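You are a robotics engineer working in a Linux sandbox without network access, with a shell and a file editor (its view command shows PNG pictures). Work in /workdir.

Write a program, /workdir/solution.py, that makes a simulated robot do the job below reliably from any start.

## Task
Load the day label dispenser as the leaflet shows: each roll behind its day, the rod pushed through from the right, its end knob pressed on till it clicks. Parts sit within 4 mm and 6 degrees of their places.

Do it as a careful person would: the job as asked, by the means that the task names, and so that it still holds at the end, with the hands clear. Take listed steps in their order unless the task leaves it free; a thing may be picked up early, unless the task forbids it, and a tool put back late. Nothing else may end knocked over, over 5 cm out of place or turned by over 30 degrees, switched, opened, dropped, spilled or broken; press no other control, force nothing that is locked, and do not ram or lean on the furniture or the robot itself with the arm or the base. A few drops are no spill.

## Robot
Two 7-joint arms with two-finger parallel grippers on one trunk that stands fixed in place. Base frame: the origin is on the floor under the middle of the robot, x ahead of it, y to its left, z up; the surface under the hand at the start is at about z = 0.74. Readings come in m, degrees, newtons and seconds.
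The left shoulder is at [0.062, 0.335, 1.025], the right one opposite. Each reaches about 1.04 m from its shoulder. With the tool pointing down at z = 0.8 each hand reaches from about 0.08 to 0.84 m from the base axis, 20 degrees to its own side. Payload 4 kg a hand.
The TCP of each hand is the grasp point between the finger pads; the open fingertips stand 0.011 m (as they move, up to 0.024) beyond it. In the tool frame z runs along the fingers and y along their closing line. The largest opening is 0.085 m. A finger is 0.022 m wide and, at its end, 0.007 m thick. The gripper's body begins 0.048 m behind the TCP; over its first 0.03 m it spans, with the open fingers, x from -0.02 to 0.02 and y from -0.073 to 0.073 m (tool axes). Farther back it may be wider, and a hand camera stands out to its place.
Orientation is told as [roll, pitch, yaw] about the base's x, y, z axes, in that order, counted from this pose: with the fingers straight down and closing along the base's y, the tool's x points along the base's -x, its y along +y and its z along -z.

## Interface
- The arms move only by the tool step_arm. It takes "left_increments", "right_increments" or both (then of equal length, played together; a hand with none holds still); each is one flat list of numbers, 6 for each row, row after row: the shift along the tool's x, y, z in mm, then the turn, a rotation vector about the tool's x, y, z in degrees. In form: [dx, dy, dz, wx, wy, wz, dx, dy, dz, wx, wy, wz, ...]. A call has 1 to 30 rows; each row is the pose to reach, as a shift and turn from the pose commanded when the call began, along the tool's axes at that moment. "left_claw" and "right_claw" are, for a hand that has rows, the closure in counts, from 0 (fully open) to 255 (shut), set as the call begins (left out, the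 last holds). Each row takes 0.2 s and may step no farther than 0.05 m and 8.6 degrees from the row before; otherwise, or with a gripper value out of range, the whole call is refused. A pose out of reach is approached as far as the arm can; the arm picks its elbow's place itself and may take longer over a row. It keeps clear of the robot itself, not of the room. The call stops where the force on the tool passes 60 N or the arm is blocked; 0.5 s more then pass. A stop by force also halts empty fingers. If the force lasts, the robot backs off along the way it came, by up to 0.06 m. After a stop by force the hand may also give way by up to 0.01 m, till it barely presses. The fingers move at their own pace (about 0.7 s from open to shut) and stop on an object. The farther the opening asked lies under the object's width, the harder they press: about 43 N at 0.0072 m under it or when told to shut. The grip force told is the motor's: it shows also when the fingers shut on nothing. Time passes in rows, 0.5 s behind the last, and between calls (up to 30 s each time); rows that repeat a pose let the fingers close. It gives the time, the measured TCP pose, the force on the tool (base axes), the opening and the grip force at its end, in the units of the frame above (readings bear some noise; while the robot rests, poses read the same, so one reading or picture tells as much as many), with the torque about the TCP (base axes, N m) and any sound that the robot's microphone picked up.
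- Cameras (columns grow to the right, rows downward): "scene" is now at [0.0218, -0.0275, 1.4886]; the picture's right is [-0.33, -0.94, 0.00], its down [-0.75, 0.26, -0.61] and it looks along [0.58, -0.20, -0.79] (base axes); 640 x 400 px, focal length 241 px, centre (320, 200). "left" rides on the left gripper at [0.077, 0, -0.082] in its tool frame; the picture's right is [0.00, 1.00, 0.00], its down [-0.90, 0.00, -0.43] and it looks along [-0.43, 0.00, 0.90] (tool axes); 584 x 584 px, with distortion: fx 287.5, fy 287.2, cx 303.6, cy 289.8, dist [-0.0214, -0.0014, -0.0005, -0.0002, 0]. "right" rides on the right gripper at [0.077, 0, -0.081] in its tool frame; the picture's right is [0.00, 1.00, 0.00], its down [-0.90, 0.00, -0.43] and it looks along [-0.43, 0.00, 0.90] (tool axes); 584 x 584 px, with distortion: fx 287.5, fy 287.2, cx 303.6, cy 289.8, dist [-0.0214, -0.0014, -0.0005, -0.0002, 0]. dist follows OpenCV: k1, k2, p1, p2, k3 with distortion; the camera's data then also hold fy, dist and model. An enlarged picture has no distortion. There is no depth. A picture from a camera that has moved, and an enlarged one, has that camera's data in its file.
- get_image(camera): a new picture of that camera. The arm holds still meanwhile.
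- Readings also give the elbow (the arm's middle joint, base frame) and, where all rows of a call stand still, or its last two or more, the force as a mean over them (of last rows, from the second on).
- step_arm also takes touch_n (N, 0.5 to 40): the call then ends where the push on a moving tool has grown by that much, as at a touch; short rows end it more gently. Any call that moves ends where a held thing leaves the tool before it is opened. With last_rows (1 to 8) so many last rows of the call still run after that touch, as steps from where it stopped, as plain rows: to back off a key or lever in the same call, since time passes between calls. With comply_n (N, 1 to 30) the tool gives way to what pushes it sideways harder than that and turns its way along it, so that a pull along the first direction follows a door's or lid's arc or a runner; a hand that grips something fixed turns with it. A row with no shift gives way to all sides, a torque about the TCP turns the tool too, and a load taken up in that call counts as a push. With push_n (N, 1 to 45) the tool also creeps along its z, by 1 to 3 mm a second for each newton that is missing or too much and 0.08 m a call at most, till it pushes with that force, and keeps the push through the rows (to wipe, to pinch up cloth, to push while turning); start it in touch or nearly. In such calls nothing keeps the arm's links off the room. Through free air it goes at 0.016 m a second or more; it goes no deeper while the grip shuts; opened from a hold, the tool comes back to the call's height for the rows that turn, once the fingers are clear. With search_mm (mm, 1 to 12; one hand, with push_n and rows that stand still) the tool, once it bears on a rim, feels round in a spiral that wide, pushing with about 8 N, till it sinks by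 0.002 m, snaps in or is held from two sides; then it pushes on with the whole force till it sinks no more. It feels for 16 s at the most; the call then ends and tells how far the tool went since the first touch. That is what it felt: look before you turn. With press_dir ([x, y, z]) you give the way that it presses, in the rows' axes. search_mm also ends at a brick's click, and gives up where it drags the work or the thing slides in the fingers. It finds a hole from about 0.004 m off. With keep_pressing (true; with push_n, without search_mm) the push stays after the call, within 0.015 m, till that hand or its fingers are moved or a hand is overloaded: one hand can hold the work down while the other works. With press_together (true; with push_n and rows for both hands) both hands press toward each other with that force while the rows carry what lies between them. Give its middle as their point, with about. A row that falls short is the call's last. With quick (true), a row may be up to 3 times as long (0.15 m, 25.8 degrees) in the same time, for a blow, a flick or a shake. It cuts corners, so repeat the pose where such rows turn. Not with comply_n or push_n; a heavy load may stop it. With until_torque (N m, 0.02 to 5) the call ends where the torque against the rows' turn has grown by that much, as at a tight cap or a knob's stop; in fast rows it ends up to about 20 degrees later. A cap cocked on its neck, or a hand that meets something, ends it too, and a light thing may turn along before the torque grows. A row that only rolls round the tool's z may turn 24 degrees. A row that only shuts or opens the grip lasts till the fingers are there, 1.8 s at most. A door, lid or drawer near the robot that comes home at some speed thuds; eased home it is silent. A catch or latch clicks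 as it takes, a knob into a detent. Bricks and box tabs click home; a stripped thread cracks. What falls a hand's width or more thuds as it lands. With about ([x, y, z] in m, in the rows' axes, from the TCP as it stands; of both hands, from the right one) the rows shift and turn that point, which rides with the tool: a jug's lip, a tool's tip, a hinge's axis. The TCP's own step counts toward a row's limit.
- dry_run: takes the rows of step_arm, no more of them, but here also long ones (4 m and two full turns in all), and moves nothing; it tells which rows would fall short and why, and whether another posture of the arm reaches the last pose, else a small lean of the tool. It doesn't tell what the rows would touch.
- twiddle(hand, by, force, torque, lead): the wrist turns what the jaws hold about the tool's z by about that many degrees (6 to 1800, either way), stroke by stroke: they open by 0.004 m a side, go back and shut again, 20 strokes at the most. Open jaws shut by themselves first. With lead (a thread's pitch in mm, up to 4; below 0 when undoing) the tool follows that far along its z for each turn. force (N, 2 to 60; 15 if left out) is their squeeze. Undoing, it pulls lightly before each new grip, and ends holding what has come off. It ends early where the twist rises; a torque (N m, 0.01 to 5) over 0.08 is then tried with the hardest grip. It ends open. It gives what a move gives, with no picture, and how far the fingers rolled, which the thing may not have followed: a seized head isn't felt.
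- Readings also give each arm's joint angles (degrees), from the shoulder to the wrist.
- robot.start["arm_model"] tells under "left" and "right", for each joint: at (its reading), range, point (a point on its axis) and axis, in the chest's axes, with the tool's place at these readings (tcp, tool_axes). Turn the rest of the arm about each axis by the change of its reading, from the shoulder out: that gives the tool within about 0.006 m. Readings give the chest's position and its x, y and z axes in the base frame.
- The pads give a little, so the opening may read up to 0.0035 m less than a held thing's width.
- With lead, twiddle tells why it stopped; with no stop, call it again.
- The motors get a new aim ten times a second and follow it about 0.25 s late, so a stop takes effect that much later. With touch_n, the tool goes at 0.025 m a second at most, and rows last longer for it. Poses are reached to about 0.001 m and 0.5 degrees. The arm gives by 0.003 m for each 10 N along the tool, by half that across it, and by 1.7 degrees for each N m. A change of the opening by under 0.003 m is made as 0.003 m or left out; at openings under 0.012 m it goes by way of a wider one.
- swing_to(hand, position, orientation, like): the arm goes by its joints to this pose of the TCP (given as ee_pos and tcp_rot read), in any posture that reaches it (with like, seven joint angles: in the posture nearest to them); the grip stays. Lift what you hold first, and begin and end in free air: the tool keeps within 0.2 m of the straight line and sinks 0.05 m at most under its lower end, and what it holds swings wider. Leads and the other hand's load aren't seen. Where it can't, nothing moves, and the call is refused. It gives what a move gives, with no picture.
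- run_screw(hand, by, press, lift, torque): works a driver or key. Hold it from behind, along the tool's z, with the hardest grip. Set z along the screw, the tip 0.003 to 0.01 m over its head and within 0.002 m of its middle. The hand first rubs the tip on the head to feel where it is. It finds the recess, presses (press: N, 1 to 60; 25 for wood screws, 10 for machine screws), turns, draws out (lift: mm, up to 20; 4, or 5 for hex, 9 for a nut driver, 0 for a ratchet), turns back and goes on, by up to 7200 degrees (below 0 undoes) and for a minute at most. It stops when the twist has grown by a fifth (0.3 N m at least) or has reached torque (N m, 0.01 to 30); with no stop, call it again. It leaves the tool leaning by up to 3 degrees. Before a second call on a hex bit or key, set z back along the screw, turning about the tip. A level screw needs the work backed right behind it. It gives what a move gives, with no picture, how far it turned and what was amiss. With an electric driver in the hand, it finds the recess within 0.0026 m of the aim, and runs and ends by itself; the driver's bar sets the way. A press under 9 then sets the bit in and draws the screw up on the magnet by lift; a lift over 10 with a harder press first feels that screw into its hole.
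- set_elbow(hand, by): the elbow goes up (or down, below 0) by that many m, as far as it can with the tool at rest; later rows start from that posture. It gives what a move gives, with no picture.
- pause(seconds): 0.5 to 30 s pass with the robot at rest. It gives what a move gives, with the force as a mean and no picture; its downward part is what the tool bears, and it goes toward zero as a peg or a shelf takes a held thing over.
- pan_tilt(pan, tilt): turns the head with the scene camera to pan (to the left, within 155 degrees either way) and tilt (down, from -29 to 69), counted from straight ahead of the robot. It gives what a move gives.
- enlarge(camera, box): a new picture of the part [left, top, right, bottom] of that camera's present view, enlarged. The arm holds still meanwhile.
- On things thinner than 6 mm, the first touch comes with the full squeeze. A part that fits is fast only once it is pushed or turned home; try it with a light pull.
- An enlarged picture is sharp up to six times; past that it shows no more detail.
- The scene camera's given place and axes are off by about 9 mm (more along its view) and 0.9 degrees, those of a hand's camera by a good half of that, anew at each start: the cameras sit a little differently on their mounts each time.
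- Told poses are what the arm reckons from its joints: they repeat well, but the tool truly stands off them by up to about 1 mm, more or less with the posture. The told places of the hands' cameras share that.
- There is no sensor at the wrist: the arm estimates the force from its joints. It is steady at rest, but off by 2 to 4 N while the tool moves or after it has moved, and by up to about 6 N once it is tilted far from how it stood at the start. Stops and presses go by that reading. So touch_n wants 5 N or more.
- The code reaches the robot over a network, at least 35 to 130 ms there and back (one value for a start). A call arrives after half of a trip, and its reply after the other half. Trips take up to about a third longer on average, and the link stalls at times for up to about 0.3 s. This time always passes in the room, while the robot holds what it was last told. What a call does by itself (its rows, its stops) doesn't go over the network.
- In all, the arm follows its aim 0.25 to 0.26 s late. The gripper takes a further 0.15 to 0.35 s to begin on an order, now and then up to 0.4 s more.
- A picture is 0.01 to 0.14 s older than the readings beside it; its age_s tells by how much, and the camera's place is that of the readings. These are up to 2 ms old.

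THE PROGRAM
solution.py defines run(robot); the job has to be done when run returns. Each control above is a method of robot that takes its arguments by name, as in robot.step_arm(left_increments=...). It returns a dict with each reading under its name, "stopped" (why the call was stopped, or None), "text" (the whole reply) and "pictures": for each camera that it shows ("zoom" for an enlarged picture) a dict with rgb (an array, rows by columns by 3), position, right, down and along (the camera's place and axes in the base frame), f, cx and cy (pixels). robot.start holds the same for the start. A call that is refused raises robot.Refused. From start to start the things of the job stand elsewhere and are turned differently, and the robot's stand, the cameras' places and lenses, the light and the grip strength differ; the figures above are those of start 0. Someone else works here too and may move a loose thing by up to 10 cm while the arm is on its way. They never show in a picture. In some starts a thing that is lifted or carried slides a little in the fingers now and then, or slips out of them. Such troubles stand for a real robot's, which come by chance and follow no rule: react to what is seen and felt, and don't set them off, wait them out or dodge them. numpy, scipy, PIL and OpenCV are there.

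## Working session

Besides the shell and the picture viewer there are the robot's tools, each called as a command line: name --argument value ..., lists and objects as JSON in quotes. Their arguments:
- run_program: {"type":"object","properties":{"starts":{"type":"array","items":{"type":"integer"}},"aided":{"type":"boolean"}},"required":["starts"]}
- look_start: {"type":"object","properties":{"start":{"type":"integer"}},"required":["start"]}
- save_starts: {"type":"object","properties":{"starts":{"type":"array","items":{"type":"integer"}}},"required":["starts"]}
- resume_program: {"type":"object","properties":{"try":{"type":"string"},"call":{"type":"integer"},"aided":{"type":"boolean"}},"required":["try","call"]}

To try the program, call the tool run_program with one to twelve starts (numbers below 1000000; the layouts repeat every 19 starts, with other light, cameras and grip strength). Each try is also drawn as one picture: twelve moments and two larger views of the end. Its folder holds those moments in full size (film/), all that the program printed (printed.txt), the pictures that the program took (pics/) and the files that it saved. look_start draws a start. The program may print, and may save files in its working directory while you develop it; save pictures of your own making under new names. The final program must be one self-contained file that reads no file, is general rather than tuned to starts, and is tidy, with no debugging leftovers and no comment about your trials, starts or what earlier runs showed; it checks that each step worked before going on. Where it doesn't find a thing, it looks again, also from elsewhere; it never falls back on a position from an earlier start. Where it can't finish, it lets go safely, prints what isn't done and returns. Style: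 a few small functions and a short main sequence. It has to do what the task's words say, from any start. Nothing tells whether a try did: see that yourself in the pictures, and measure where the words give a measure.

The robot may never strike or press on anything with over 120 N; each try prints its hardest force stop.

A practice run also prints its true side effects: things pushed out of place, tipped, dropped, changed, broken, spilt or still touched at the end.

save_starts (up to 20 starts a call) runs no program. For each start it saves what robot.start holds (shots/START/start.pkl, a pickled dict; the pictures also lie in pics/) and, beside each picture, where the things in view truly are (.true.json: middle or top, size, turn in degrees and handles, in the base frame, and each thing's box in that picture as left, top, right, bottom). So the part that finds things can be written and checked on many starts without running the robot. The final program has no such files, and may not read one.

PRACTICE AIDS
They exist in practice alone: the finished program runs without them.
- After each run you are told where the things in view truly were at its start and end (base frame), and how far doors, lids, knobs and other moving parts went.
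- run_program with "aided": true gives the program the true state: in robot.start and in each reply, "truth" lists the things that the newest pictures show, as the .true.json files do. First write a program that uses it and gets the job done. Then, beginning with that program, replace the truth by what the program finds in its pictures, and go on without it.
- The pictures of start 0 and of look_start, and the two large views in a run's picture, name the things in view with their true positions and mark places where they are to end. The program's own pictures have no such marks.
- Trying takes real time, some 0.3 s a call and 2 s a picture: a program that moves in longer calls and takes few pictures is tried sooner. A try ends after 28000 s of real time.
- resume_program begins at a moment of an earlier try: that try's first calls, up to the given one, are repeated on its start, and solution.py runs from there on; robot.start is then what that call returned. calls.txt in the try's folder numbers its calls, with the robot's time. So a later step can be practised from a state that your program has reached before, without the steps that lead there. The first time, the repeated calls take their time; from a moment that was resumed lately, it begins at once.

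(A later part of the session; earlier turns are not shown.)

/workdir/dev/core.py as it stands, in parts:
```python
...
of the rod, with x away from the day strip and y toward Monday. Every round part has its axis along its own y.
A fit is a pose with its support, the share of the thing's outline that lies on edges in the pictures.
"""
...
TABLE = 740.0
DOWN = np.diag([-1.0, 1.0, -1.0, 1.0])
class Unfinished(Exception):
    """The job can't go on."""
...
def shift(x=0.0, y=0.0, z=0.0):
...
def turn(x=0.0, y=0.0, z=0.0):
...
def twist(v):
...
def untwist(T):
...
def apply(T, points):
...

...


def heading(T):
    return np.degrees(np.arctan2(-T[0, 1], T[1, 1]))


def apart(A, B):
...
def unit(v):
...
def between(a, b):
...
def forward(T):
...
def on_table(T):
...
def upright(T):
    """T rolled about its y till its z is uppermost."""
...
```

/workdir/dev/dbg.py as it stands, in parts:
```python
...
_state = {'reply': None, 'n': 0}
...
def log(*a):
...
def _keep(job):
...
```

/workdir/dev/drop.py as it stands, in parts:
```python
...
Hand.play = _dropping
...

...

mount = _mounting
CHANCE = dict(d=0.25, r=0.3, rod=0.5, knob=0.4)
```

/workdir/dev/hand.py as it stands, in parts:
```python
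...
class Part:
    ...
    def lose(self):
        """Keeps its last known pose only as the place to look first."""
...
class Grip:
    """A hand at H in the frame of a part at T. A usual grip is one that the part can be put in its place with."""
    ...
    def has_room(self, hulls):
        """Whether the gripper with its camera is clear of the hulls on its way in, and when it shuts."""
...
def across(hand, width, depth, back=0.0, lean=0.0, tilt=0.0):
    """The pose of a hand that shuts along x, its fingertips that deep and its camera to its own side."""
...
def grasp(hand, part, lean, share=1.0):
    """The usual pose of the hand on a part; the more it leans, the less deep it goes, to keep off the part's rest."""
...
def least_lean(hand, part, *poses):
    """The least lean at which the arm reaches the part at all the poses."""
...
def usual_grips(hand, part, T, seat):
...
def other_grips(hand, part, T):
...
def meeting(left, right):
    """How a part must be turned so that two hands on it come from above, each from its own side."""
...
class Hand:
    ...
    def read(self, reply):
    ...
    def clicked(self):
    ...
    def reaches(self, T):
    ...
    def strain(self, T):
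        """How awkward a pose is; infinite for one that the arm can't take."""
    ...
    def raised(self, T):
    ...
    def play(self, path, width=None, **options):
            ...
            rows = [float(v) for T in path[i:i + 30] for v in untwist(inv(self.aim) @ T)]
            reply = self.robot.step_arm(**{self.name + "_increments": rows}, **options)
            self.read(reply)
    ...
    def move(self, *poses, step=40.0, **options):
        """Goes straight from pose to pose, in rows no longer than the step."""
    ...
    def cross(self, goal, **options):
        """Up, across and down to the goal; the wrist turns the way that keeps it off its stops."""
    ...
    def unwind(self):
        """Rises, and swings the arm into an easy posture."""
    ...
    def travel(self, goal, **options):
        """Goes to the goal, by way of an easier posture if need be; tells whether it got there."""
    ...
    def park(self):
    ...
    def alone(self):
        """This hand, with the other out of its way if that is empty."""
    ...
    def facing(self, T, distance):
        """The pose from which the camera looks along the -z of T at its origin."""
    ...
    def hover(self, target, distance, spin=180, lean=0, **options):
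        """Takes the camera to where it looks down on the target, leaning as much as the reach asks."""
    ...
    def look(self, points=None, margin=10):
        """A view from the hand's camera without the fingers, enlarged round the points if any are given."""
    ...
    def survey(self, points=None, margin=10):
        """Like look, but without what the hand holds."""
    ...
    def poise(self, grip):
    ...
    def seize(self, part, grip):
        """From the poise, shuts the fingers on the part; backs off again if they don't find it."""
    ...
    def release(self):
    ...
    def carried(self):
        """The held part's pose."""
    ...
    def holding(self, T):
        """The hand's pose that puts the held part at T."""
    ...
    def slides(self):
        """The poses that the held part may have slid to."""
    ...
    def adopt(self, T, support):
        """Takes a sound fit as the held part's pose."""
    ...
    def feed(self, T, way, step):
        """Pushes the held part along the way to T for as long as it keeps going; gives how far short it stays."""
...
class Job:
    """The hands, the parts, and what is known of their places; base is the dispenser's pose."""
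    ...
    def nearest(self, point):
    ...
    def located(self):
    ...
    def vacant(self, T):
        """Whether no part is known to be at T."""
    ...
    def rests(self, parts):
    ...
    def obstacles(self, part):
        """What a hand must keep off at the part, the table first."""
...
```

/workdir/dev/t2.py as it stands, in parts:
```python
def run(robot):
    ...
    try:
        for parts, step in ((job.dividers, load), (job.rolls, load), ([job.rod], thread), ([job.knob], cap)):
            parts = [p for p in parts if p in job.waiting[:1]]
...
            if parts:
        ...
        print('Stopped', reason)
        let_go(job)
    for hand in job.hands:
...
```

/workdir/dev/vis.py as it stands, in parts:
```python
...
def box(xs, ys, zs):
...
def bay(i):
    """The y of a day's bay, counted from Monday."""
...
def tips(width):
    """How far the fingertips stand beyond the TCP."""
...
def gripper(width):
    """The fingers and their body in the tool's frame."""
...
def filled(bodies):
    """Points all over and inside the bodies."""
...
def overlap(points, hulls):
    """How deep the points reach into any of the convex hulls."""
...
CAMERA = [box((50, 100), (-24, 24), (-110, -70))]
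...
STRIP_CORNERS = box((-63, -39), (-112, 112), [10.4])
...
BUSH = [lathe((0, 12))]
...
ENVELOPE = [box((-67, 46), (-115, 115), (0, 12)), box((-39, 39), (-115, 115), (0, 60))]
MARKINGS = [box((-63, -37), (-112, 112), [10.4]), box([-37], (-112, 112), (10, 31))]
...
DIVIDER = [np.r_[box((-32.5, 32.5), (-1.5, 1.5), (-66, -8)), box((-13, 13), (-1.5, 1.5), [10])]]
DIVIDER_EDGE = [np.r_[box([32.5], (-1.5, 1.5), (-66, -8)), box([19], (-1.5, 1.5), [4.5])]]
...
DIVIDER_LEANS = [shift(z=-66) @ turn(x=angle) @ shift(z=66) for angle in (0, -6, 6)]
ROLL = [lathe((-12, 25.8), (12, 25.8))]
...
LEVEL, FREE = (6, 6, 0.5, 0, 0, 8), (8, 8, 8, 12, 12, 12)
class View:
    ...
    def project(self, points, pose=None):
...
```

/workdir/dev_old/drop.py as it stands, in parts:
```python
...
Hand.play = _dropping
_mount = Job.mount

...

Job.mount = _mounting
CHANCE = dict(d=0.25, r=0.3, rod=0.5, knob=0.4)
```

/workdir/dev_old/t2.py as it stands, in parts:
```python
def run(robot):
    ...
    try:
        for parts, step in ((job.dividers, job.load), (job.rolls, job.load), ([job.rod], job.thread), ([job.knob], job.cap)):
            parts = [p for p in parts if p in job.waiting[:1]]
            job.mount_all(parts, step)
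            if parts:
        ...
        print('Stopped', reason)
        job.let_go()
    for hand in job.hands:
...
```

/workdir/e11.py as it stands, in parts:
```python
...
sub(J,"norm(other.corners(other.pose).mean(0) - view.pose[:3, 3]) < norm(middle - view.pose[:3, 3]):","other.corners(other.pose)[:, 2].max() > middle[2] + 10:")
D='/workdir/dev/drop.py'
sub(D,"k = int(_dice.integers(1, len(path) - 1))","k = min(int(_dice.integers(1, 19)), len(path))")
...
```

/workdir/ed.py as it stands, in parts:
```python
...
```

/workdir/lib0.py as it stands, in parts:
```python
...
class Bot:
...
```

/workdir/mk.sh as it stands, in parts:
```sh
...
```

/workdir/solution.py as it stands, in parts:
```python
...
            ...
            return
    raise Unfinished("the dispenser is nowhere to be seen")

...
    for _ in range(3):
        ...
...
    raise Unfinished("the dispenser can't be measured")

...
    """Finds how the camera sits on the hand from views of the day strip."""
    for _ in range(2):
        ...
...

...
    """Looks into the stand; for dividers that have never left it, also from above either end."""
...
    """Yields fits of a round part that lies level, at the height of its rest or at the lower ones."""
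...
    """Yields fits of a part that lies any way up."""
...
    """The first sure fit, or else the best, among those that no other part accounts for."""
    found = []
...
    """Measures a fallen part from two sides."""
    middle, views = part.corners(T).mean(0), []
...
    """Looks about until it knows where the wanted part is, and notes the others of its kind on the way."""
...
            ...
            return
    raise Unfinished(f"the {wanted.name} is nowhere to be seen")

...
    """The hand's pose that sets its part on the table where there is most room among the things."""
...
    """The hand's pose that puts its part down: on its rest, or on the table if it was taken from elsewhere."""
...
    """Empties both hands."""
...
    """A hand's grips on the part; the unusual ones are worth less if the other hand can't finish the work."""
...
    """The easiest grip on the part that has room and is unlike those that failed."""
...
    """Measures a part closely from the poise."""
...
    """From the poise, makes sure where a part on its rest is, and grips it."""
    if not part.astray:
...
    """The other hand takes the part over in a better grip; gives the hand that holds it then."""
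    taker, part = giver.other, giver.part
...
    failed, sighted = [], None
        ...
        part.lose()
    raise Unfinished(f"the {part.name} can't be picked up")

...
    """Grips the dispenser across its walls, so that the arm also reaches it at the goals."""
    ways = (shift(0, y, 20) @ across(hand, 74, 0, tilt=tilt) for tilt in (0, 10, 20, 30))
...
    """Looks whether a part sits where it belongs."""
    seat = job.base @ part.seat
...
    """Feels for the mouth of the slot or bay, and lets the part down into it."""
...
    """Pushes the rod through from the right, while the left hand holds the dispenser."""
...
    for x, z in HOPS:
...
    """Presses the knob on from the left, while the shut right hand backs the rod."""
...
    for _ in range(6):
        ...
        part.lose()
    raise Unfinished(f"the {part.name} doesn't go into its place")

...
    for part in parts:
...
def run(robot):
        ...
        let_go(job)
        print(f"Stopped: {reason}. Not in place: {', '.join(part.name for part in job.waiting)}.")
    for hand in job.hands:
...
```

```bash
cd /workdir
cat > dev/job.py <<'EOF'


# ---------------------------------------------------------------- finding the dispenser

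# Offsets from the dispenser to look at from above
VIEWPOINTS = [(-10, -230), (-10, 200), (-150, 150), (100, -300), (100, 250), (-150, -300), (-50, 0), (-50, 450),
              (-50, -480)]
# The x and y of the spot looked at, and the camera's distance, spin and lean
CALIBRATION = [(-50, 0, 320, 180, 0), (-50, 90, 240, 180, 0), (-50, -90, 240, 180, 0), (-50, 0, 260, 180, 28),
               (-160, 0, 220, 90, 0), (-50, 0, 260, 90, 28), (-50, 0, 330, 180, 0), (0, 0, 220, 270, 0),
               (-50, 0, 260, 270, 28)]


def overlook(job, first, only=None):
    """Yields a hand and its view from one high place after another, beginning over the first."""
    for place in [first[:2, 3]] + [job.base[:2, 3] + offset for offset in VIEWPOINTS]:
        spot = np.r_[place + job.dice.uniform(-25, 25, 2), TABLE]
        hand = only or job.nearest(spot)
        hand.hover(spot, 440, width=None if hand.part else 85)
        yield hand, hand.survey()


def seek_dispenser(job, only=None):
    for _, view in overlook(job, job.base, only):
        T, support = find_dispenser(view)
        log('seek D', support, T)
        if support > 0.65:
            job.base = on_table(T)
            return
    raise Unfinished("the dispenser is nowhere to be seen")


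def see_strip(job, hand):
    seats = [apply(job.base @ part.seat, DIVIDER[0]) for part in job.dividers if part not in job.waiting]
    return fit_strip(hand.survey(apply(job.base, STRIP_CORNERS)).without(seats), job.base)


def sight(job, hand, part):
    """Measures the dispenser with the hand that is to bring the part, turned as it will be then."""
    for _ in range(3):
        hand.alone().hover(apply(job.base, [-51, 0, 10]), 220, hand.spin(part) + heading(forward(job.base)))
        T, support = see_strip(job, hand)
        log('sight', hand.name, support, T)
        if support > (0.55 if apart(T, job.base) < 2 else 0.8):
            job.base = T
            return
        seek_dispenser(job, hand)
    raise Unfinished("the dispenser can't be measured")


def solve_mount(job, hand, views):
    """Finds the camera's mount and the dispenser's pose on which the views agree; tells whether they do."""
    fits = (fit_strip(view, job.base, (10, 10, 10, 1, 1, 3)) for view in views)
    fits = (found if found[1] > 0.9 else find_dispenser(view) for view, found in zip(views, fits))
    seen = [(view, view.project(apply(T, STRIP_CORNERS))) for view, (T, support) in zip(views, fits) if support > 0.85]

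    def poses(v):
        return twist(v[:6]), job.base @ twist([*v[6:9], 0, 0, v[9]])

    def misses(v):
        mount, base = poses(v)
        pixels = [(view.project(apply(base, STRIP_CORNERS), view.told @ mount) - uv).ravel() * 700 / view.f[0]
                  for view, uv in seen]
        return np.concatenate(pixels + [v[:6] / [5, 5, 8, 0.5, 0.5, 0.5], [base[2, 3] - TABLE]])

    result = least_squares(misses, np.zeros(10), loss="soft_l1")
    hand.mount, job.base = poses(result.x)
    log('mount', hand.name, result.x, len(seen), result.fun.std())
    return len(seen) > 5 and result.fun.std() < 2.5


def calibrate(job, hand):
    """Finds how the camera sits on the hand from views of the day strip."""
    for _ in range(2):
        views = []
        for x, y, distance, spin, lean in CALIBRATION:
            hand.hover(apply(job.base, [x, y, 10]), distance, spin, lean)
            views.append(hand.look(apply(job.base, STRIP_CORNERS), 20))
        solve_mount(job, hand, views)
        for view in views:
            view.pose = view.told @ hand.mount
        if solve_mount(job, hand, views):
            return
        seek_dispenser(job, hand)
    raise Unfinished(f"the {hand.name} camera can't be calibrated")


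# ---------------------------------------------------------------- finding the parts

def spot_dividers(job, hand, view, parts):
    """Looks into the stand; for dividers that have never left it, also from above either end."""
    nudges = [shift(x, y, 74) @ lean for x, y, lean in product((-14, -7, 0, 7), range(0, 42, 3), DIVIDER_LEANS)]
    for stand, along in product(find_stand(view), (0, -80, 80)):
        if along:
            if all(part.astray for part in parts):
                return
            hand.hover(apply(stand, [0, along, 0]), 400)
        close = hand.survey(apply(stand, box((-35, 35), (-145, 145), (0, 84))))
        for y in range(105, -148, -42):
            T, support = measure(close, job.dividers[0], [stand @ shift(y=y) @ nudge for nudge in nudges], LEVEL)
            log('divider', support, T)
            if parts and support > 0.7 and job.vacant(T):
                part = parts.pop(0)
                part.pose, part.astray = T, False


def level_fits(hand, view, part, *lower):
    """Yields fits of a round part that lies level, at the height of its rest or at the lower ones."""
    width, usual, yaws = {"rod": (24, 27, range(0, 360, 2)),
                          "knob": (24, 20, range(0, 360, 15))}.get(part.name, (48, 33.5, range(-90, 90, 15)))
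    for height in (usual, *lower):
        for spot in find_patches(likeness(plan(view, height), part.colour), width):
            spot = spot @ shift(z=height)
            T, _ = best_fit(view, part.bodies, [spot @ turn(z=yaw) for yaw in yaws], LEVEL)
            close = hand.survey(np.r_[part.corners(T), part.corners(spot)])
            if part.squat:
                guesses = [T] + nudged(spot, range(-12, 13, 4), range(-12, 13, 4), yaws)
            else:
                guesses = nudged(T, (-3, 0, 3), (-4, 0, 4), np.arange(-3, 3.1, 0.5))
            yield measure(close, part, [best_fit(close, part.bodies, guesses, LEVEL)[0]], LEVEL)


def fallen_fits(job, hand, view, part):
    """Yields fits of a part that lies any way up."""
    for other in job.located():
        if part.squat and other.colour == part.colour:
            view = view.without(other.bodies, other.pose)
    for guesses in find_strays(view, part):
        close = hand.survey(part.corners(guesses[0]), 20)
        fits = (measure(close, part, [guess], FREE) for guess in guesses)
        fits = [(T, support) for T, support in fits if part.squat or abs(view.facing(T)) > 0.4]
        if fits:
            yield best(fits)


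def likeliest(job, view, part, fits):
    """The first sure fit, or else the best, among those that no other part accounts for."""
    found = []
    for T, support in fits:
        log('spot', part.name, support, T)
        if job.vacant(T) and (part.bodies is not ROLL or colour_at(view, T) == part.colour):
            found.append((T, support))
            if support > 0.86:
                break
    return best(found)


def study(job, hand, part, T):
    """Measures a fallen part from two sides."""
    middle, views = part.corners(T).mean(0), []
    ray = unit(middle - hand.pose[:3, 3])
    taller = [apply(other.pose, body) for other in job.located() for body in other.bodies
              if other.corners(other.pose)[:, 2].max() > middle[2] + 10]
    for aside in (-45, 45):
        hand.hover(middle + [0.5 * aside, aside, 0], 190)
        views.append(hand.survey(part.corners(T), 20).without(taller))
    return measure_fallen(views, part, T, ray)


def spot_resting(job, hand, view, parts):
    """Notes where those of the parts, all of one kind, are that sit on their rests."""
    beside = view.without(ENVELOPE, job.base)
    if parts[0].bodies is DIVIDER:
        spot_dividers(job, hand, beside, sorted(parts, key=lambda part: part.astray))
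    else:
        for part in filter(lambda part: not part.astray, parts):
            T, support = likeliest(job, view, part, level_fits(hand, beside, part))
            part.pose = upright(T) if support > 0.78 else None


def spot_stray(job, hand, view, part, skip_stand):
    """Notes where a part lies that has left its rest. The dark stand may hide the rod's head, or be taken for it."""
    if part is job.rod:
        beside = view.without(ENVELOPE, job.base).without(job.rests(job.dividers) if skip_stand else [])
        fits = level_fits(hand, beside, part, 11.5)
    else:
        fits = fallen_fits(job, hand, view.without(MARKINGS, job.base), part)
    T, support = likeliest(job, view, part, fits)
    if support > 0.6:
        T, support = study(job, hand, part, T)
        log('study', part.name, support, T)
        part.pose, part.astray = T if support > 0.68 else None, True


def seek(job, wanted):
    """Looks about until it knows where the wanted part is, and notes the others of its kind on the way."""
    first = forward(job.base) @ shift(*wanted.near) if wanted.seen is None else wanted.seen
    for tried, (hand, view) in enumerate(overlook(job, first)):
        missing = [part for part in job.waiting if part.bodies is wanted.bodies and part.pose is None]
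        spot_resting(job, hand, view, missing)
        if wanted.pose is None and (wanted.astray or tried > 3):
            spot_stray(job, hand, view, wanted, skip_stand=tried % 2)
        for part in missing:
            if part.home is None and not part.astray:
                part.home = part.pose
        if wanted.pose is not None:
            return
    raise Unfinished(f"the {wanted.name} is nowhere to be seen")


# ---------------------------------------------------------------- putting down and taking up

def clearing(job, hand):
    """The hand's pose that sets its part on the table where there is most room among the things."""
    corners, hulls = np.concatenate(job.rests(job.parts)), job.obstacles(hand.part)[1:]
    spots = [shift(*job.dice.choice(corners, 3).mean(0)[:2], TABLE + 10) @ turn(z=180) @ DOWN for _ in range(300)]
    T = min(spots, key=lambda T: (not hand.reaches(shift(z=40) @ T), overlap(T[None, :3, 3], hulls)))
    return shift(z=max(TABLE - hand.part.corners(T @ hand.held)[:, 2].min(), tips(hand.grip.width) - 10)) @ T


def berth(job, hand):
    """The hand's pose that puts its part down: on its rest, or on the table if it was taken from elsewhere."""
    if hand.part is job.rod and job.rod.home is not None:
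        return min((hand.holding(job.rod.home @ turn(y=angle)) for angle in range(0, 360, 3)), key=hand.strain)
    return clearing(job, hand) if hand.part.astray and hand.part is not job.rod else hand.grip.goal


def let_go(job):
    """Empties both hands."""
    for hand in sorted(job.hands, key=lambda hand: hand.part in job.waiting):
        with suppress(Slipped):
            if hand.part in job.waiting:
                goal = berth(job, hand.alone())
                if hand.travel(shift(z=40) @ goal):
                    hand.move(goal, step=5, touch_n=7)
            if hand.part:
                hand.release()


def all_grips(job, hand, part, T):
    """A hand's grips on the part; the unusual ones are worth less if the other hand can't finish the work."""
    grips = list(usual_grips(hand, part, T, job.base @ part.seat))
    if part.astray:
        detour = 0 if any(usual_grips(hand.other, part, T, job.base @ part.seat)) else 60
        grips += [replace(grip, cost=grip.cost + detour) for grip in other_grips(hand, part, T)]
    return grips


def choose(job, part, failed):
    """The easiest grip on the part that has room and is unlike those that failed."""
    hulls, T = job.obstacles(part), part.pose if part.bodies is DIVIDER else upright(part.pose)
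    grips = [grip for hand in job.hands for grip in all_grips(job, hand, part, T)]
    for grip in grips:
        grip.cost += grip.hand.strain(grip.goal) + norm(grip.goal[:3, 3] - grip.hand.shoulder) / 100
        grip.cost += 40 * sum(map(grip.resembles, failed))
    grips.sort(key=lambda grip: grip.cost)
    return next((grip for grip in grips if grip.cost < np.inf and grip.has_room(hulls)), None)


def refine(hand, part, T, slack):
    """Measures a part closely from the poise."""
    guesses = nudged(T, (0, -4, 4), (0, -2, 2, -4, 4, -6, 6), (0, -4, 4))
    if part.bodies is DIVIDER:
        guesses = [G @ lean for G in guesses for lean in DIVIDER_LEANS]
    return measure(hand.look(part.corners(T)), part, guesses, slack)


def take(job, part, grip):
    """From the poise, makes sure where a part on its rest is, and grips it."""
    if not part.astray:
        T, support = refine(grip.hand, part, grip.T, (4, 4, 1, 0, 0, 4))
        log('hover', part.name, grip.hand.name, grip.width, grip.cost, support, T, inv(grip.T) @ T)
        if support < 0.7:
            for other in job.waiting:
                if other.bodies is part.bodies and other is not part:
                    other.pose = None
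            return False
        grip.T = part.pose = T
    return grip.hand.seize(part, grip)


def way_out(job, part, normal):
    """The way to draw a divider that lies with that normal: down its slope and toward free room."""
    points, hulls = apply(part.pose, filled(DIVIDER)), job.obstacles(part)
    gain = 2 * normal + 0.2 * unit((job.base - part.pose)[:3, 3]) + job.dice.normal(0, 0.1, 3)
    inside = (np.abs(apply(inv(job.base), points.mean(0))[:2]) < (30, 107)).all()

    def merit(way):
        return gain @ way - sum(np.clip(overlap(points + far * way, hulls) / 6, 0, 1) for far in (8, 20, 40, 60))

    return max(((job.base @ turn(z=angle))[:3, 1] for angle in range(0, 360, 180 if inside else 10)), key=merit)


def dislodge(job, part):
    """Draws a divider that lies awkwardly into the open with the fingertips."""
    normal = part.pose[:3, 1] * np.sign(part.pose[2, 1])
    way = way_out(job, part, normal)
    spot = apply(part.pose, [0, 0, -26]) + 12 * np.cross(normal, np.cross(way, normal))
    hand = job.nearest(spot)
    poses = [shift(*spot) @ turn(y=-lean) @ turn(z=180) @ DOWN @ shift(z=-tips(0)) for lean in range(0, 60, 5)]
    H = next(filter(hand.reaches, poses), poses[-1])
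    if hand.travel(shift(z=20) @ H, width=12):
        hand.move(shift(z=-10) @ H, step=3, touch_n=6)
        log('drag', inv(H) @ hand.pose, way)
        hand.move(shift(*50 * way) @ hand.pose, step=3, push_n=7)
        log('dragged', inv(H) @ hand.pose)
        hand.move(shift(z=30) @ hand.pose)
        sight(job, hand, part)


def plan_pass(job, giver):
    """The easiest grip that the other hand has room for, and the giver's pose for it."""
    taker, own = giver.other, inv(giver.held)
    place = shift(min(job.base[0, 3], 600), np.clip(job.base[1, 3], -50, 50), TABLE + 165)
    place = place @ turn(z=job.dice.uniform(-15, 15))
    hulls = [ConvexHull(apply(own, body)) for body in gripper(giver.grip.width) + CAMERA]
    plans = []
    for grip in all_grips(job, taker, giver.part, np.eye(4)):
        T = place @ meeting(*[own, grip.goal][::giver.side])
        grip.cost += giver.strain(T @ own) + taker.strain(T @ grip.goal)
        grip.cost += 2 * abs(90 - between(own[:3, 2], grip.goal[:3, 2]))
        plans.append((grip, T @ own))
    plans.sort(key=lambda option: option[0].cost)
    return next(((grip, H) for grip, H in plans if grip.cost < np.inf and grip.has_room(hulls)), (None, None))


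def pass_over(job, giver):
    """The other hand takes the part over in a better grip; gives the hand that holds it then."""
    taker, part = giver.other, giver.part
    giver.move(giver.raised(giver.pose))
    if giver.grip.width > 10:
        giver.adopt(*measure(giver.look(part.corners(giver.carried()), 20), part, giver.slides(), (3, 3, 3, 4, 4, 4)))
    grip, offer = plan_pass(job, giver)
    log('pass', grip and (grip.cost, grip.width, grip.usual))
    if not (grip and giver.alone().travel(offer)):
        return giver
    grip.T = giver.carried() @ grip.T
    if not taker.poise(grip):
        return giver
    if part.squat:
        T, support = refine(taker, part, grip.T, FREE)
        grip.T = T if support > 0.75 else grip.T
    if not taker.seize(part, grip):
        return giver
    giver.release()
    return taker


def regrip(job, hand):
    """Lifts the part, and passes it to and fro till the grip is a usual one; gives the hand that holds it then."""
    part, grip = hand.part, hand.grip
    hand.move(shift(z=20) @ hand.pose, step=8)
    if part.bodies is DIVIDER or grip.width == part.width and abs(grip.H[1, 1]) < 0.5:
        for _ in range(3):
            hand = hand if hand.grip.usual else pass_over(job, hand)
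    return hand


def pick(job, part):
    """Takes the part up in a usual grip and gives the hand that holds it, which has measured the dispenser."""
    failed, sighted = [], None
    for _ in range(9):
        if part.pose is None:
            seek(job, part)
        grip = choose(job, part, failed)
        log('choose', part.name, part.astray, grip and (grip.hand.name, grip.width, grip.cost), part.pose)
        if grip and grip.usual and grip.hand is not sighted:
            sight(job, sighted := grip.hand, part)
        if grip and not grip.hand.alone().poise(grip):
            failed += [grip, grip]
            continue
        if grip and take(job, part, grip):
            hand = regrip(job, grip.hand)
            if hand.grip.usual:
                if hand is not sighted:
                    sight(job, hand, part)
                return hand
            let_go(job)
        else:
            failed += [grip] if grip else []
            if part.bodies is DIVIDER and abs(part.pose[2, 1]) > 0.7:
                dislodge(job, part)
        part.lose()
    raise Unfinished(f"the {part.name} can't be picked up")


# ---------------------------------------------------------------- the dispenser's stance

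def hold_case(job, hand, y, *goals):
    """Grips the dispenser across its walls, so that the arm also reaches it at the goals."""
    ways = (shift(0, y, 20) @ across(hand, 74, 0, tilt=tilt) for tilt in (0, 10, 20, 30))
    H = min(ways, key=lambda H: min(max(hand.strain(T @ H) for T in (job.base, *goals)), 999 + H[2, 2]))
    grip = Grip(hand, job.base, H, 74, 85)
    return hand.poise(grip) and hand.seize(job.case, grip)


def turn_case(job, hand, goal):
    """Lifts the dispenser, and sets it down at the goal."""
    if hold_case(job, hand, 0, goal):
        if abs(heading(job.base)) > 90:
            hand.cross(hand.holding(shift(z=30) @ goal), step=10)
        else:
            hand.move(*(hand.holding(shift(z=8) @ T) for T in (job.base, goal)), step=4)
        hand.feed(goal, DOWN[:3, 2], 2)
        job.base = on_table(hand.carried())
        hand.release()


def align(job):
    """Has the dispenser face the robot, and stand so that the rod's own rest is out of the rod's way."""
    saddles = apply(job.rod.pose, [[0, 40, 0], [0, 207, 0]])

    def clear(T, margin):
        return all(abs(x) > margin or not -430 < y < -110 for x, y, _ in apply(inv(T), saddles))

    for _ in range(3):
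        if clear(job.base, 33) and abs(heading(job.base)) <= 90:
            return
        goals = [forward(job.base) @ turn(z=angle) for angle in sorted(range(-24, 25), key=lambda a: abs(a) + a / 2)]
        hand = job.nearest(job.base[:3, 3])
        sight(job, hand, job.case)
        with suppress(Slipped):
            turn_case(job, hand, next((T for T in goals if clear(T, 38)), goals[0]))
        sight(job, hand, job.case)
        log('align', job.base)


# ---------------------------------------------------------------- putting the parts in

# Where to try next when a part meets a rim
HOPS = sorted(product((0, -1.3, 1.3), repeat=2), key=norm) + [(0, -2.6), (2.6, 0), (0, 2.6), (-2.6, 0)]


def regard_divider(job, hand, doubt):
    """Measures a held divider edge-on; in doubt the other hand's camera looks at its face first."""
    T, other = hand.carried(), hand.other
    view = hand.look(apply(T, DIVIDER_EDGE[0]), 30)
    found, support = fit_held_divider(view, T)
    if doubt or support < 0.7 or apart(found, T) > 1.3:
        log('doubt', support, inv(T) @ found)
        slant = turn(z=heading(job.base) + 20 * other.side) @ turn(x=-50 * other.side) @ turn(z=180 + 90 * other.side)
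        other.travel(other.facing(shift(*T[:3, 3]) @ slant, 330))
        face = other.look(hand.part.corners(T), 30)
        hand.adopt(*measure(face, hand.part, hand.slides(), (4, 0.3, 4, 0.3, 5, 0.3)))
        other.park()
        found, support = fit_held_divider(view, hand.carried())
    return hand.adopt(found, support) or doubt


def regard(job, hand, doubt=False):
    """Measures how the part sits in the fingers; tells whether that is known well enough to go on."""
    if hand.part.bodies is DIVIDER:
        return regard_divider(job, hand, doubt)
    hand.held = DOWN @ upright(DOWN @ hand.held)
    T = hand.carried()
    view = hand.look(hand.part.corners(T), 15)
    if hand.part is job.rod:
        return hand.adopt(*fit_held_rod(view, hand.look(apply(T, [[0, 253, 0]]), 40), T))
    return hand.adopt(*measure(view, hand.part, hand.slides(), (0.5, 4, 4, 4, 0, 0.5)))


def seat_for(job, hand, *also):
    """Where the held part belongs, a round one rolled about its axis as the reach asks, there and at other poses."""
    part, seat = hand.part, job.base @ hand.part.seat
    if part.bodies is DIVIDER:
        return seat
    wanted = seat @ grasp(hand, part, least_lean(hand, part, seat, *also))
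    return seat @ turn(y=untwist(inv(seat) @ wanted @ hand.held)[4])


def in_place(job, part):
    """Looks whether a part sits where it belongs."""
    seat = job.base @ part.seat
    hand = min(job.hands, key=lambda hand: apart(hand.pose, seat)).alone()
    aside, heights, slack = (-15, (0, 10, 20), 4) if part.bodies is DIVIDER else (0, [0], 0)
    hand.hover(apply(seat, [-20, aside, 0]), 150, hand.spin(part) + heading(job.base))
    view = hand.look(part.corners(seat), 20)
    guesses = [seat @ shift(*offset) for offset in product((0, -3, 3), (0, -1.5, 1.5), heights)]
    T, support = measure(view, part, guesses, (3, 2, slack, 2, 0, 2))
    log('check', part.name, support, inv(seat) @ T)
    return support > 0.55 and apart(T, seat) < 5 and (part.bodies is not ROLL or printed(view, T))


def lower(job, hand):
    """Feels for the mouth of the slot or bay, and lets the part down into it."""
    part, down, seat = hand.part, DOWN[:3, 2], seat_for(job, hand)
    above, entry, enough = (25, 15, 10) if part.bodies is DIVIDER else (82, 68, 45)
    if part.bodies is ROLL:
        fingertips = apply(inv(job.base) @ hand.holding(seat), box((-11, 11), (-32, 32), [tips(part.width)]))
        seat = shift(z=max(32.5 - fingertips[:, 2].min(), 0)) @ seat
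    hand.move(hand.holding(shift(z=above + 12) @ seat), step=15)
    hand.feed(shift(z=above) @ seat, down, 4)
    for hop in HOPS:
        aim = shift(*job.base[:3, :2] @ hop) @ seat
        hand.move(hand.holding(shift(z=above) @ aim))
        short = hand.feed(shift(z=entry) @ aim, down, 2)
        log('hop', hop, short)
        if short < 2:
            return hand.feed(aim, down, 4) < enough
    return False


def load(job, part):
    """Puts a divider into its slot or a roll into its bay."""
    hand, above = pick(job, part), shift(z=50 if part.bodies is DIVIDER else 92)
    for tried in range(3):
        there = hand.travel(hand.holding(above @ seat_for(job, hand)))
        T, support = see_strip(job, hand)
        log('strip', support, inv(job.base) @ T)
        if tried or support < 0.5 or apart(T, job.base) > 3:
            sight(job, hand, part)
            there = hand.travel(hand.holding(above @ seat_for(job, hand)))
        if there and regard(job, hand, tried or part.astray) and lower(job, hand):
            hand.release()
            return


def push_through(hand, seat, bush):
    """Feeds the rod in, steering its tip about the bush where it catches; draws it out again if it doesn't go home."""
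    way = bush[:3, 1]
    outside = hand.holding(shift(*-248 * way) @ seat)
    hand.move(outside, step=10)
    short = 228 + hand.feed(shift(*-228 * way) @ seat, way, 1.5)
    for x, z in HOPS:
        inside = max(240 - short, 60)
        steered = bush @ turn(x=np.degrees(z / inside), z=np.degrees(x / inside)) @ inv(bush)
        if x or z:
            hand.move(hand.holding(steered @ shift(*-(short + 9) * way) @ seat), step=5)
        short = hand.feed(steered @ seat, way, 4)
        log('rod', (x, z), short)
        if short < 2:
            hand.move(shift(*14 * way) @ hand.pose, step=2, touch_n=6)
            log('home', inv(seat) @ hand.carried())
            hand.release()
            return True
    hand.move(outside, step=10)
    return False


def thread(job, rod):
    """Pushes the rod through from the right, while the left hand holds the dispenser."""
    hand = pick(job, rod)
    standoff = shift(*job.base[:3, :3] @ [24, -270, 10])
    lane = standoff @ job.base @ rod.seat
    there = hand.travel(hand.holding(standoff @ seat_for(job, hand, lane)))
    if not (there and hold_case(job, job.left, 113) and regard(job, hand)):
        return False
    expected = job.base @ shift(0, -113, 38)
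    guesses = [expected @ shift(x, 0, z) for x in range(-9, 10, 3) for z in range(-6, 7, 3)]
    bush, support = best_fit(hand.survey(apply(expected, BUSH[0]), 15), BUSH, guesses, (3, 0, 3, 0, 0, 0), 1)
    log('bush', support, inv(expected) @ bush)
    return support >= 0.6 and push_through(hand, shift(*(bush - expected)[:3, 3]) @ seat_for(job, hand, lane), bush)


def pinch(job, way, distance):
    """Moves the left hand along the way, and the right hand against it."""
    rows = {hand.name + "_increments": [*map(float, way @ hand.pose[:3, :3] * hand.side * distance), 0, 0, 0]
            for hand in job.hands}
    reply = job.robot.step_arm(**rows)
    for hand in job.hands:
        hand.read(reply)


def press_on(job, hand, way):
    """Feels for the rod's end with the knob, squeezes the two together till the knob clicks, then eases off."""
    for x, z in HOPS:
        aim = shift(*job.base[:3, :3] @ [x, 0, z]) @ seat_for(job, hand)
        hand.move(hand.holding(shift(*-20 * way) @ aim), step=5)
        if hand.feed(aim, way, 1.5) < 8:
            steps = 0
            while steps < 25 and -hand.force @ way < 40 and not hand.clicked():
                pinch(job, way, 1.5)
                steps += 1
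            log('press', (x, z), steps, hand.force @ way, hand.clicked())
            while steps and -hand.force @ way > 3:
                pinch(job, way, -1.5)
                steps -= 1
            return


def cap(job, knob):
    """Presses the knob on from the left, while the shut right hand backs the rod."""
    hand, way, head = pick(job, knob), -job.base[:3, 1], job.base @ job.rod.seat
    behind = head @ across(job.right, 0, 5, 25, least_lean(job.right, job.rod, head), 25)
    outside = hand.holding(shift(*-30 * way) @ seat_for(job, hand))
    if not (hand.travel(outside) and job.right.travel(shift(*25 * way) @ behind, width=0)):
        return False
    job.right.move(behind, step=3, touch_n=7)
    log('behind', inv(behind) @ job.right.pose)
    hand.heard = ""
    if regard(job, hand):
        press_on(job, hand, way)
    if hand.clicked():
        hand.release()
    else:
        hand.move(outside, step=5)
    job.right.move(shift(*15 * way) @ behind, step=5)
    sight(job, hand, knob)
    return hand.clicked() and in_place(job, knob)


# ---------------------------------------------------------------- the sequence

def prepare(job):
    """Finds the dispenser, calibrates both hands' cameras on it, and finds all the parts."""
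    T, support = best(find_dispenser(View(job.robot.start["pictures"][hand.name])) for hand in job.hands)
    for hand in job.hands:
        hand.unwind()
    if support > 0.65:
        job.base = on_table(T)
    else:
        seek_dispenser(job)
    for hand in job.hands:
        calibrate(job, hand.alone())
    for part in [job.rod] + job.dividers + job.rolls + [job.knob]:
        if part.pose is None:
            seek(job, part)


def mount(job, part, step):
    """Repeats a step until its part is in place; a divider or roll that falls may fall into its place, too."""
    for _ in range(6):
        done = False
        with suppress(Slipped):
            done = step(job, part)
        let_go(job)
        if done or step is load and in_place(job, part):
            part.pose = job.base @ part.seat
            job.waiting.remove(part)
            return
        part.lose()
    raise Unfinished(f"the {part.name} doesn't go into its place")


def mount_all(job, parts, step):
    """A part that is hidden or hemmed in gets a second chance when the others of its kind are out of its way."""
    for part in parts:
        with suppress(Unfinished):
            mount(job, part, step)
        let_go(job)
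        _keep(job)
    for part in parts:
        if part in job.waiting:
            mount(job, part, step)


def run(robot):
    job = Job(robot)
    _state['job'] = job
    try:
        prepare(job)
        align(job)
        _keep(job)
        mount_all(job, job.dividers, load)
        mount_all(job, job.rolls, load)
        mount_all(job, [job.rod], thread)
        mount_all(job, [job.knob], cap)
    except (Unfinished, robot.Refused) as reason:
        let_go(job)
        print(f"Stopped: {reason}. Not in place: {', '.join(part.name for part in job.waiting)}.")
    for hand in job.hands:
        hand.park()
EOF
python - <<'EOF'
from ed import *
sub(C,'''def heading(T):''','''def nudged(T, xs, ys, yaws):
    return [T @ shift(x, y) @ turn(z=yaw) for x, y, yaw in product(xs, ys, yaws)]


def heading(T):''')
D='/workdir/dev/drop.py'
sub(D,"_mount = Job.mount","_mount = mount")
sub(D,"Job.mount = _mounting","mount = _mounting")
T='/workdir/dev/t2.py'
sub(T,"((job.dividers, job.load), (job.rolls, job.load), ([job.rod], job.thread), ([job.knob], job.cap))","((job.dividers, load), (job.rolls, load), ([job.rod], thread), ([job.knob], cap))")
sub(T,"job.mount_all(parts, step)","mount_all(job, parts, step)")
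sub(T,"job.let_go()","let_go(job)")
EOF
cat > final.sh <<'EOF'
cd /workdir; cat dev/core.py dev/vis.py dev/hand.py dev/job.py | grep -vE "^\s*(log\(|_keep\(|_state\[)" > solution.py; python -m py_compile solution.py && wc -l solution.py
EOF
sh final.sh; awk 'length>120{print FILENAME": "FNR": "length}' solution.py; python -m pyflakes solution.py 2>&1 | head; grep -nE "log\(|_keep|_state" solution.py
```

```text
1530 solution.py
python3.13: No module named pyflakes
331:    off = ((hue - colour[0] + 180) % 360 - 180) / 14, np.log((val + 0.01) / colour[1]) / 0.55
501:    level = np.log(view.sample(uv).mean(1) + 10)
```

```bash
cd /workdir; cat > chk.py <<'EOF'
import symtable,builtins,ast,re,sys
src=open('solution.py').read(); top=symtable.symtable(src,'s','exec')
defined={s.get_name() for s in top.get_symbols() if s.is_assigned() or s.is_imported() or s.is_namespace()}
used=set()
def walk(t):
    for s in t.get_symbols():
        if s.is_referenced() and (s.is_global() or t is top): used.add(s.get_name())
        if t.get_type().name=='FUNCTION' and s.is_local() and not s.is_referenced() and s.get_name() not in ('_','self','.0') and not any(s.get_name() in c.get_identifiers() for c in t.get_children()): print('unused local',t.get_name(),s.get_name())
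    for c in t.get_children(): walk(c)
walk(top)
print('undefined',used-defined-set(dir(builtins))); print('unused',defined-used)
tree=ast.parse(src)
fs=[n for n in ast.walk(tree) if isinstance(n,ast.FunctionDef)]
print('longest',sorted(((n.end_lineno-n.lineno+1,n.name) for n in fs),reverse=True)[:8],len(fs))
attrs={n.attr for n in ast.walk(tree) if isinstance(n,ast.Attribute)}
meths={f.name for c in tree.body if isinstance(c,ast.ClassDef) for f in c.body if isinstance(f,ast.FunctionDef)}
print('unused methods',meths-attrs)
own={n.attr for n in ast.walk(tree) if isinstance(n,ast.Attribute) and isinstance(n.value,ast.Name) and n.value.id in('job','hand','giver','taker','part','grip','view','self','other')}
stored={n.attr for n in ast.walk(tree) if isinstance(n,ast.Attribute) and isinstance(n.ctx,ast.Store)}|{f.target.id for c in tree.body if isinstance(c,ast.ClassDef) for f in c.body if isinstance(f,ast.AnnAssign)}
print('unknown attrs',own-stored-meths)
names=[n.name for n in tree.body if isinstance(n,(ast.FunctionDef,ast.ClassDef))]
print('dups',{n for n in names if names.count(n)>1})
# locals that shadow module functions
for f in fs:
    loc={a.arg for a in f.args.args}|{n.id for n in ast.walk(f) if isinstance(n,ast.Name) and isinstance(n.ctx,ast.Store)}|({f.args.vararg.arg} if f.args.vararg else set())
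    if loc&set(names): print('shadow',f.name,loc&set(names))
EOF
python chk.py
```

```text
unused local nudged T
unused local fit bodies
unused local fit sign
unused local contrast bodies
unused local contrast T
unused local contrast reach
unused local contrast sign
unused local find_dispenser rgb
unused local measure_fallen ray
unused local measure_fallen middle
unused local fit_droop T
unused local printed arc
unused local printed y
unused local slides pad
unused local misses mount
unused local spot_dividers y
unused local clearing corners
unused local all_grips detour
unused local choose T
unused local pinch way
unused local pinch distance
undefined set()
unused {'WALLS', 'run'}
longest [(25, 'pick'), (20, 'fit'), (19, 'pass_over'), (18, 'solve_mount'), (18, 'push_through'), (18, 'cap'), (16, 'lower'), (16, 'align')] 159
unused methods {'__iter__', '__init__'}
unknown attrs set()
dups set()
shadow solve_mount {'mount'}
shadow level_fits {'lower'}
shadow __init__ {'mount'}
shadow misses {'mount'}
```

```bash
cd /workdir; python - <<'EOF'
import re
from ed import *
s=open(J).read()
s=s.replace("mount_all(","install_all(").replace("def mount(","def install(").replace(" mount(job, part, step)"," install(job, part, step)")
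s=s.replace("def level_fits(hand, view, part, *lower):","def level_fits(hand, view, part, *heights):").replace("(usual, *lower)","(usual, *heights)").replace("at the height of its rest or at the lower ones.","at the height of its rest or at the other heights.")
open(J,'w').write(s)
D='/workdir/dev/drop.py'; sub(D,"_mount = mount","_mount = install"); sub(D,"\nmount = _mounting","\ninstall = _mounting")
T='/workdir/dev/t2.py'; sub(T,"mount_all(","install_all(")
EOF
sh final.sh; python chk.py | tail -7; sh mk.sh dev/drop.py
```

```text
1530 solution.py
unused local pinch distance
undefined set()
unused {'WALLS', 'run'}
longest [(25, 'pick'), (20, 'fit'), (19, 'pass_over'), (18, 'solve_mount'), (18, 'push_through'), (18, 'cap'), (16, 'lower'), (16, 'align')] 159
unused methods {'__init__', '__iter__'}
unknown attrs set()
dups set()
1693 solution.py
```

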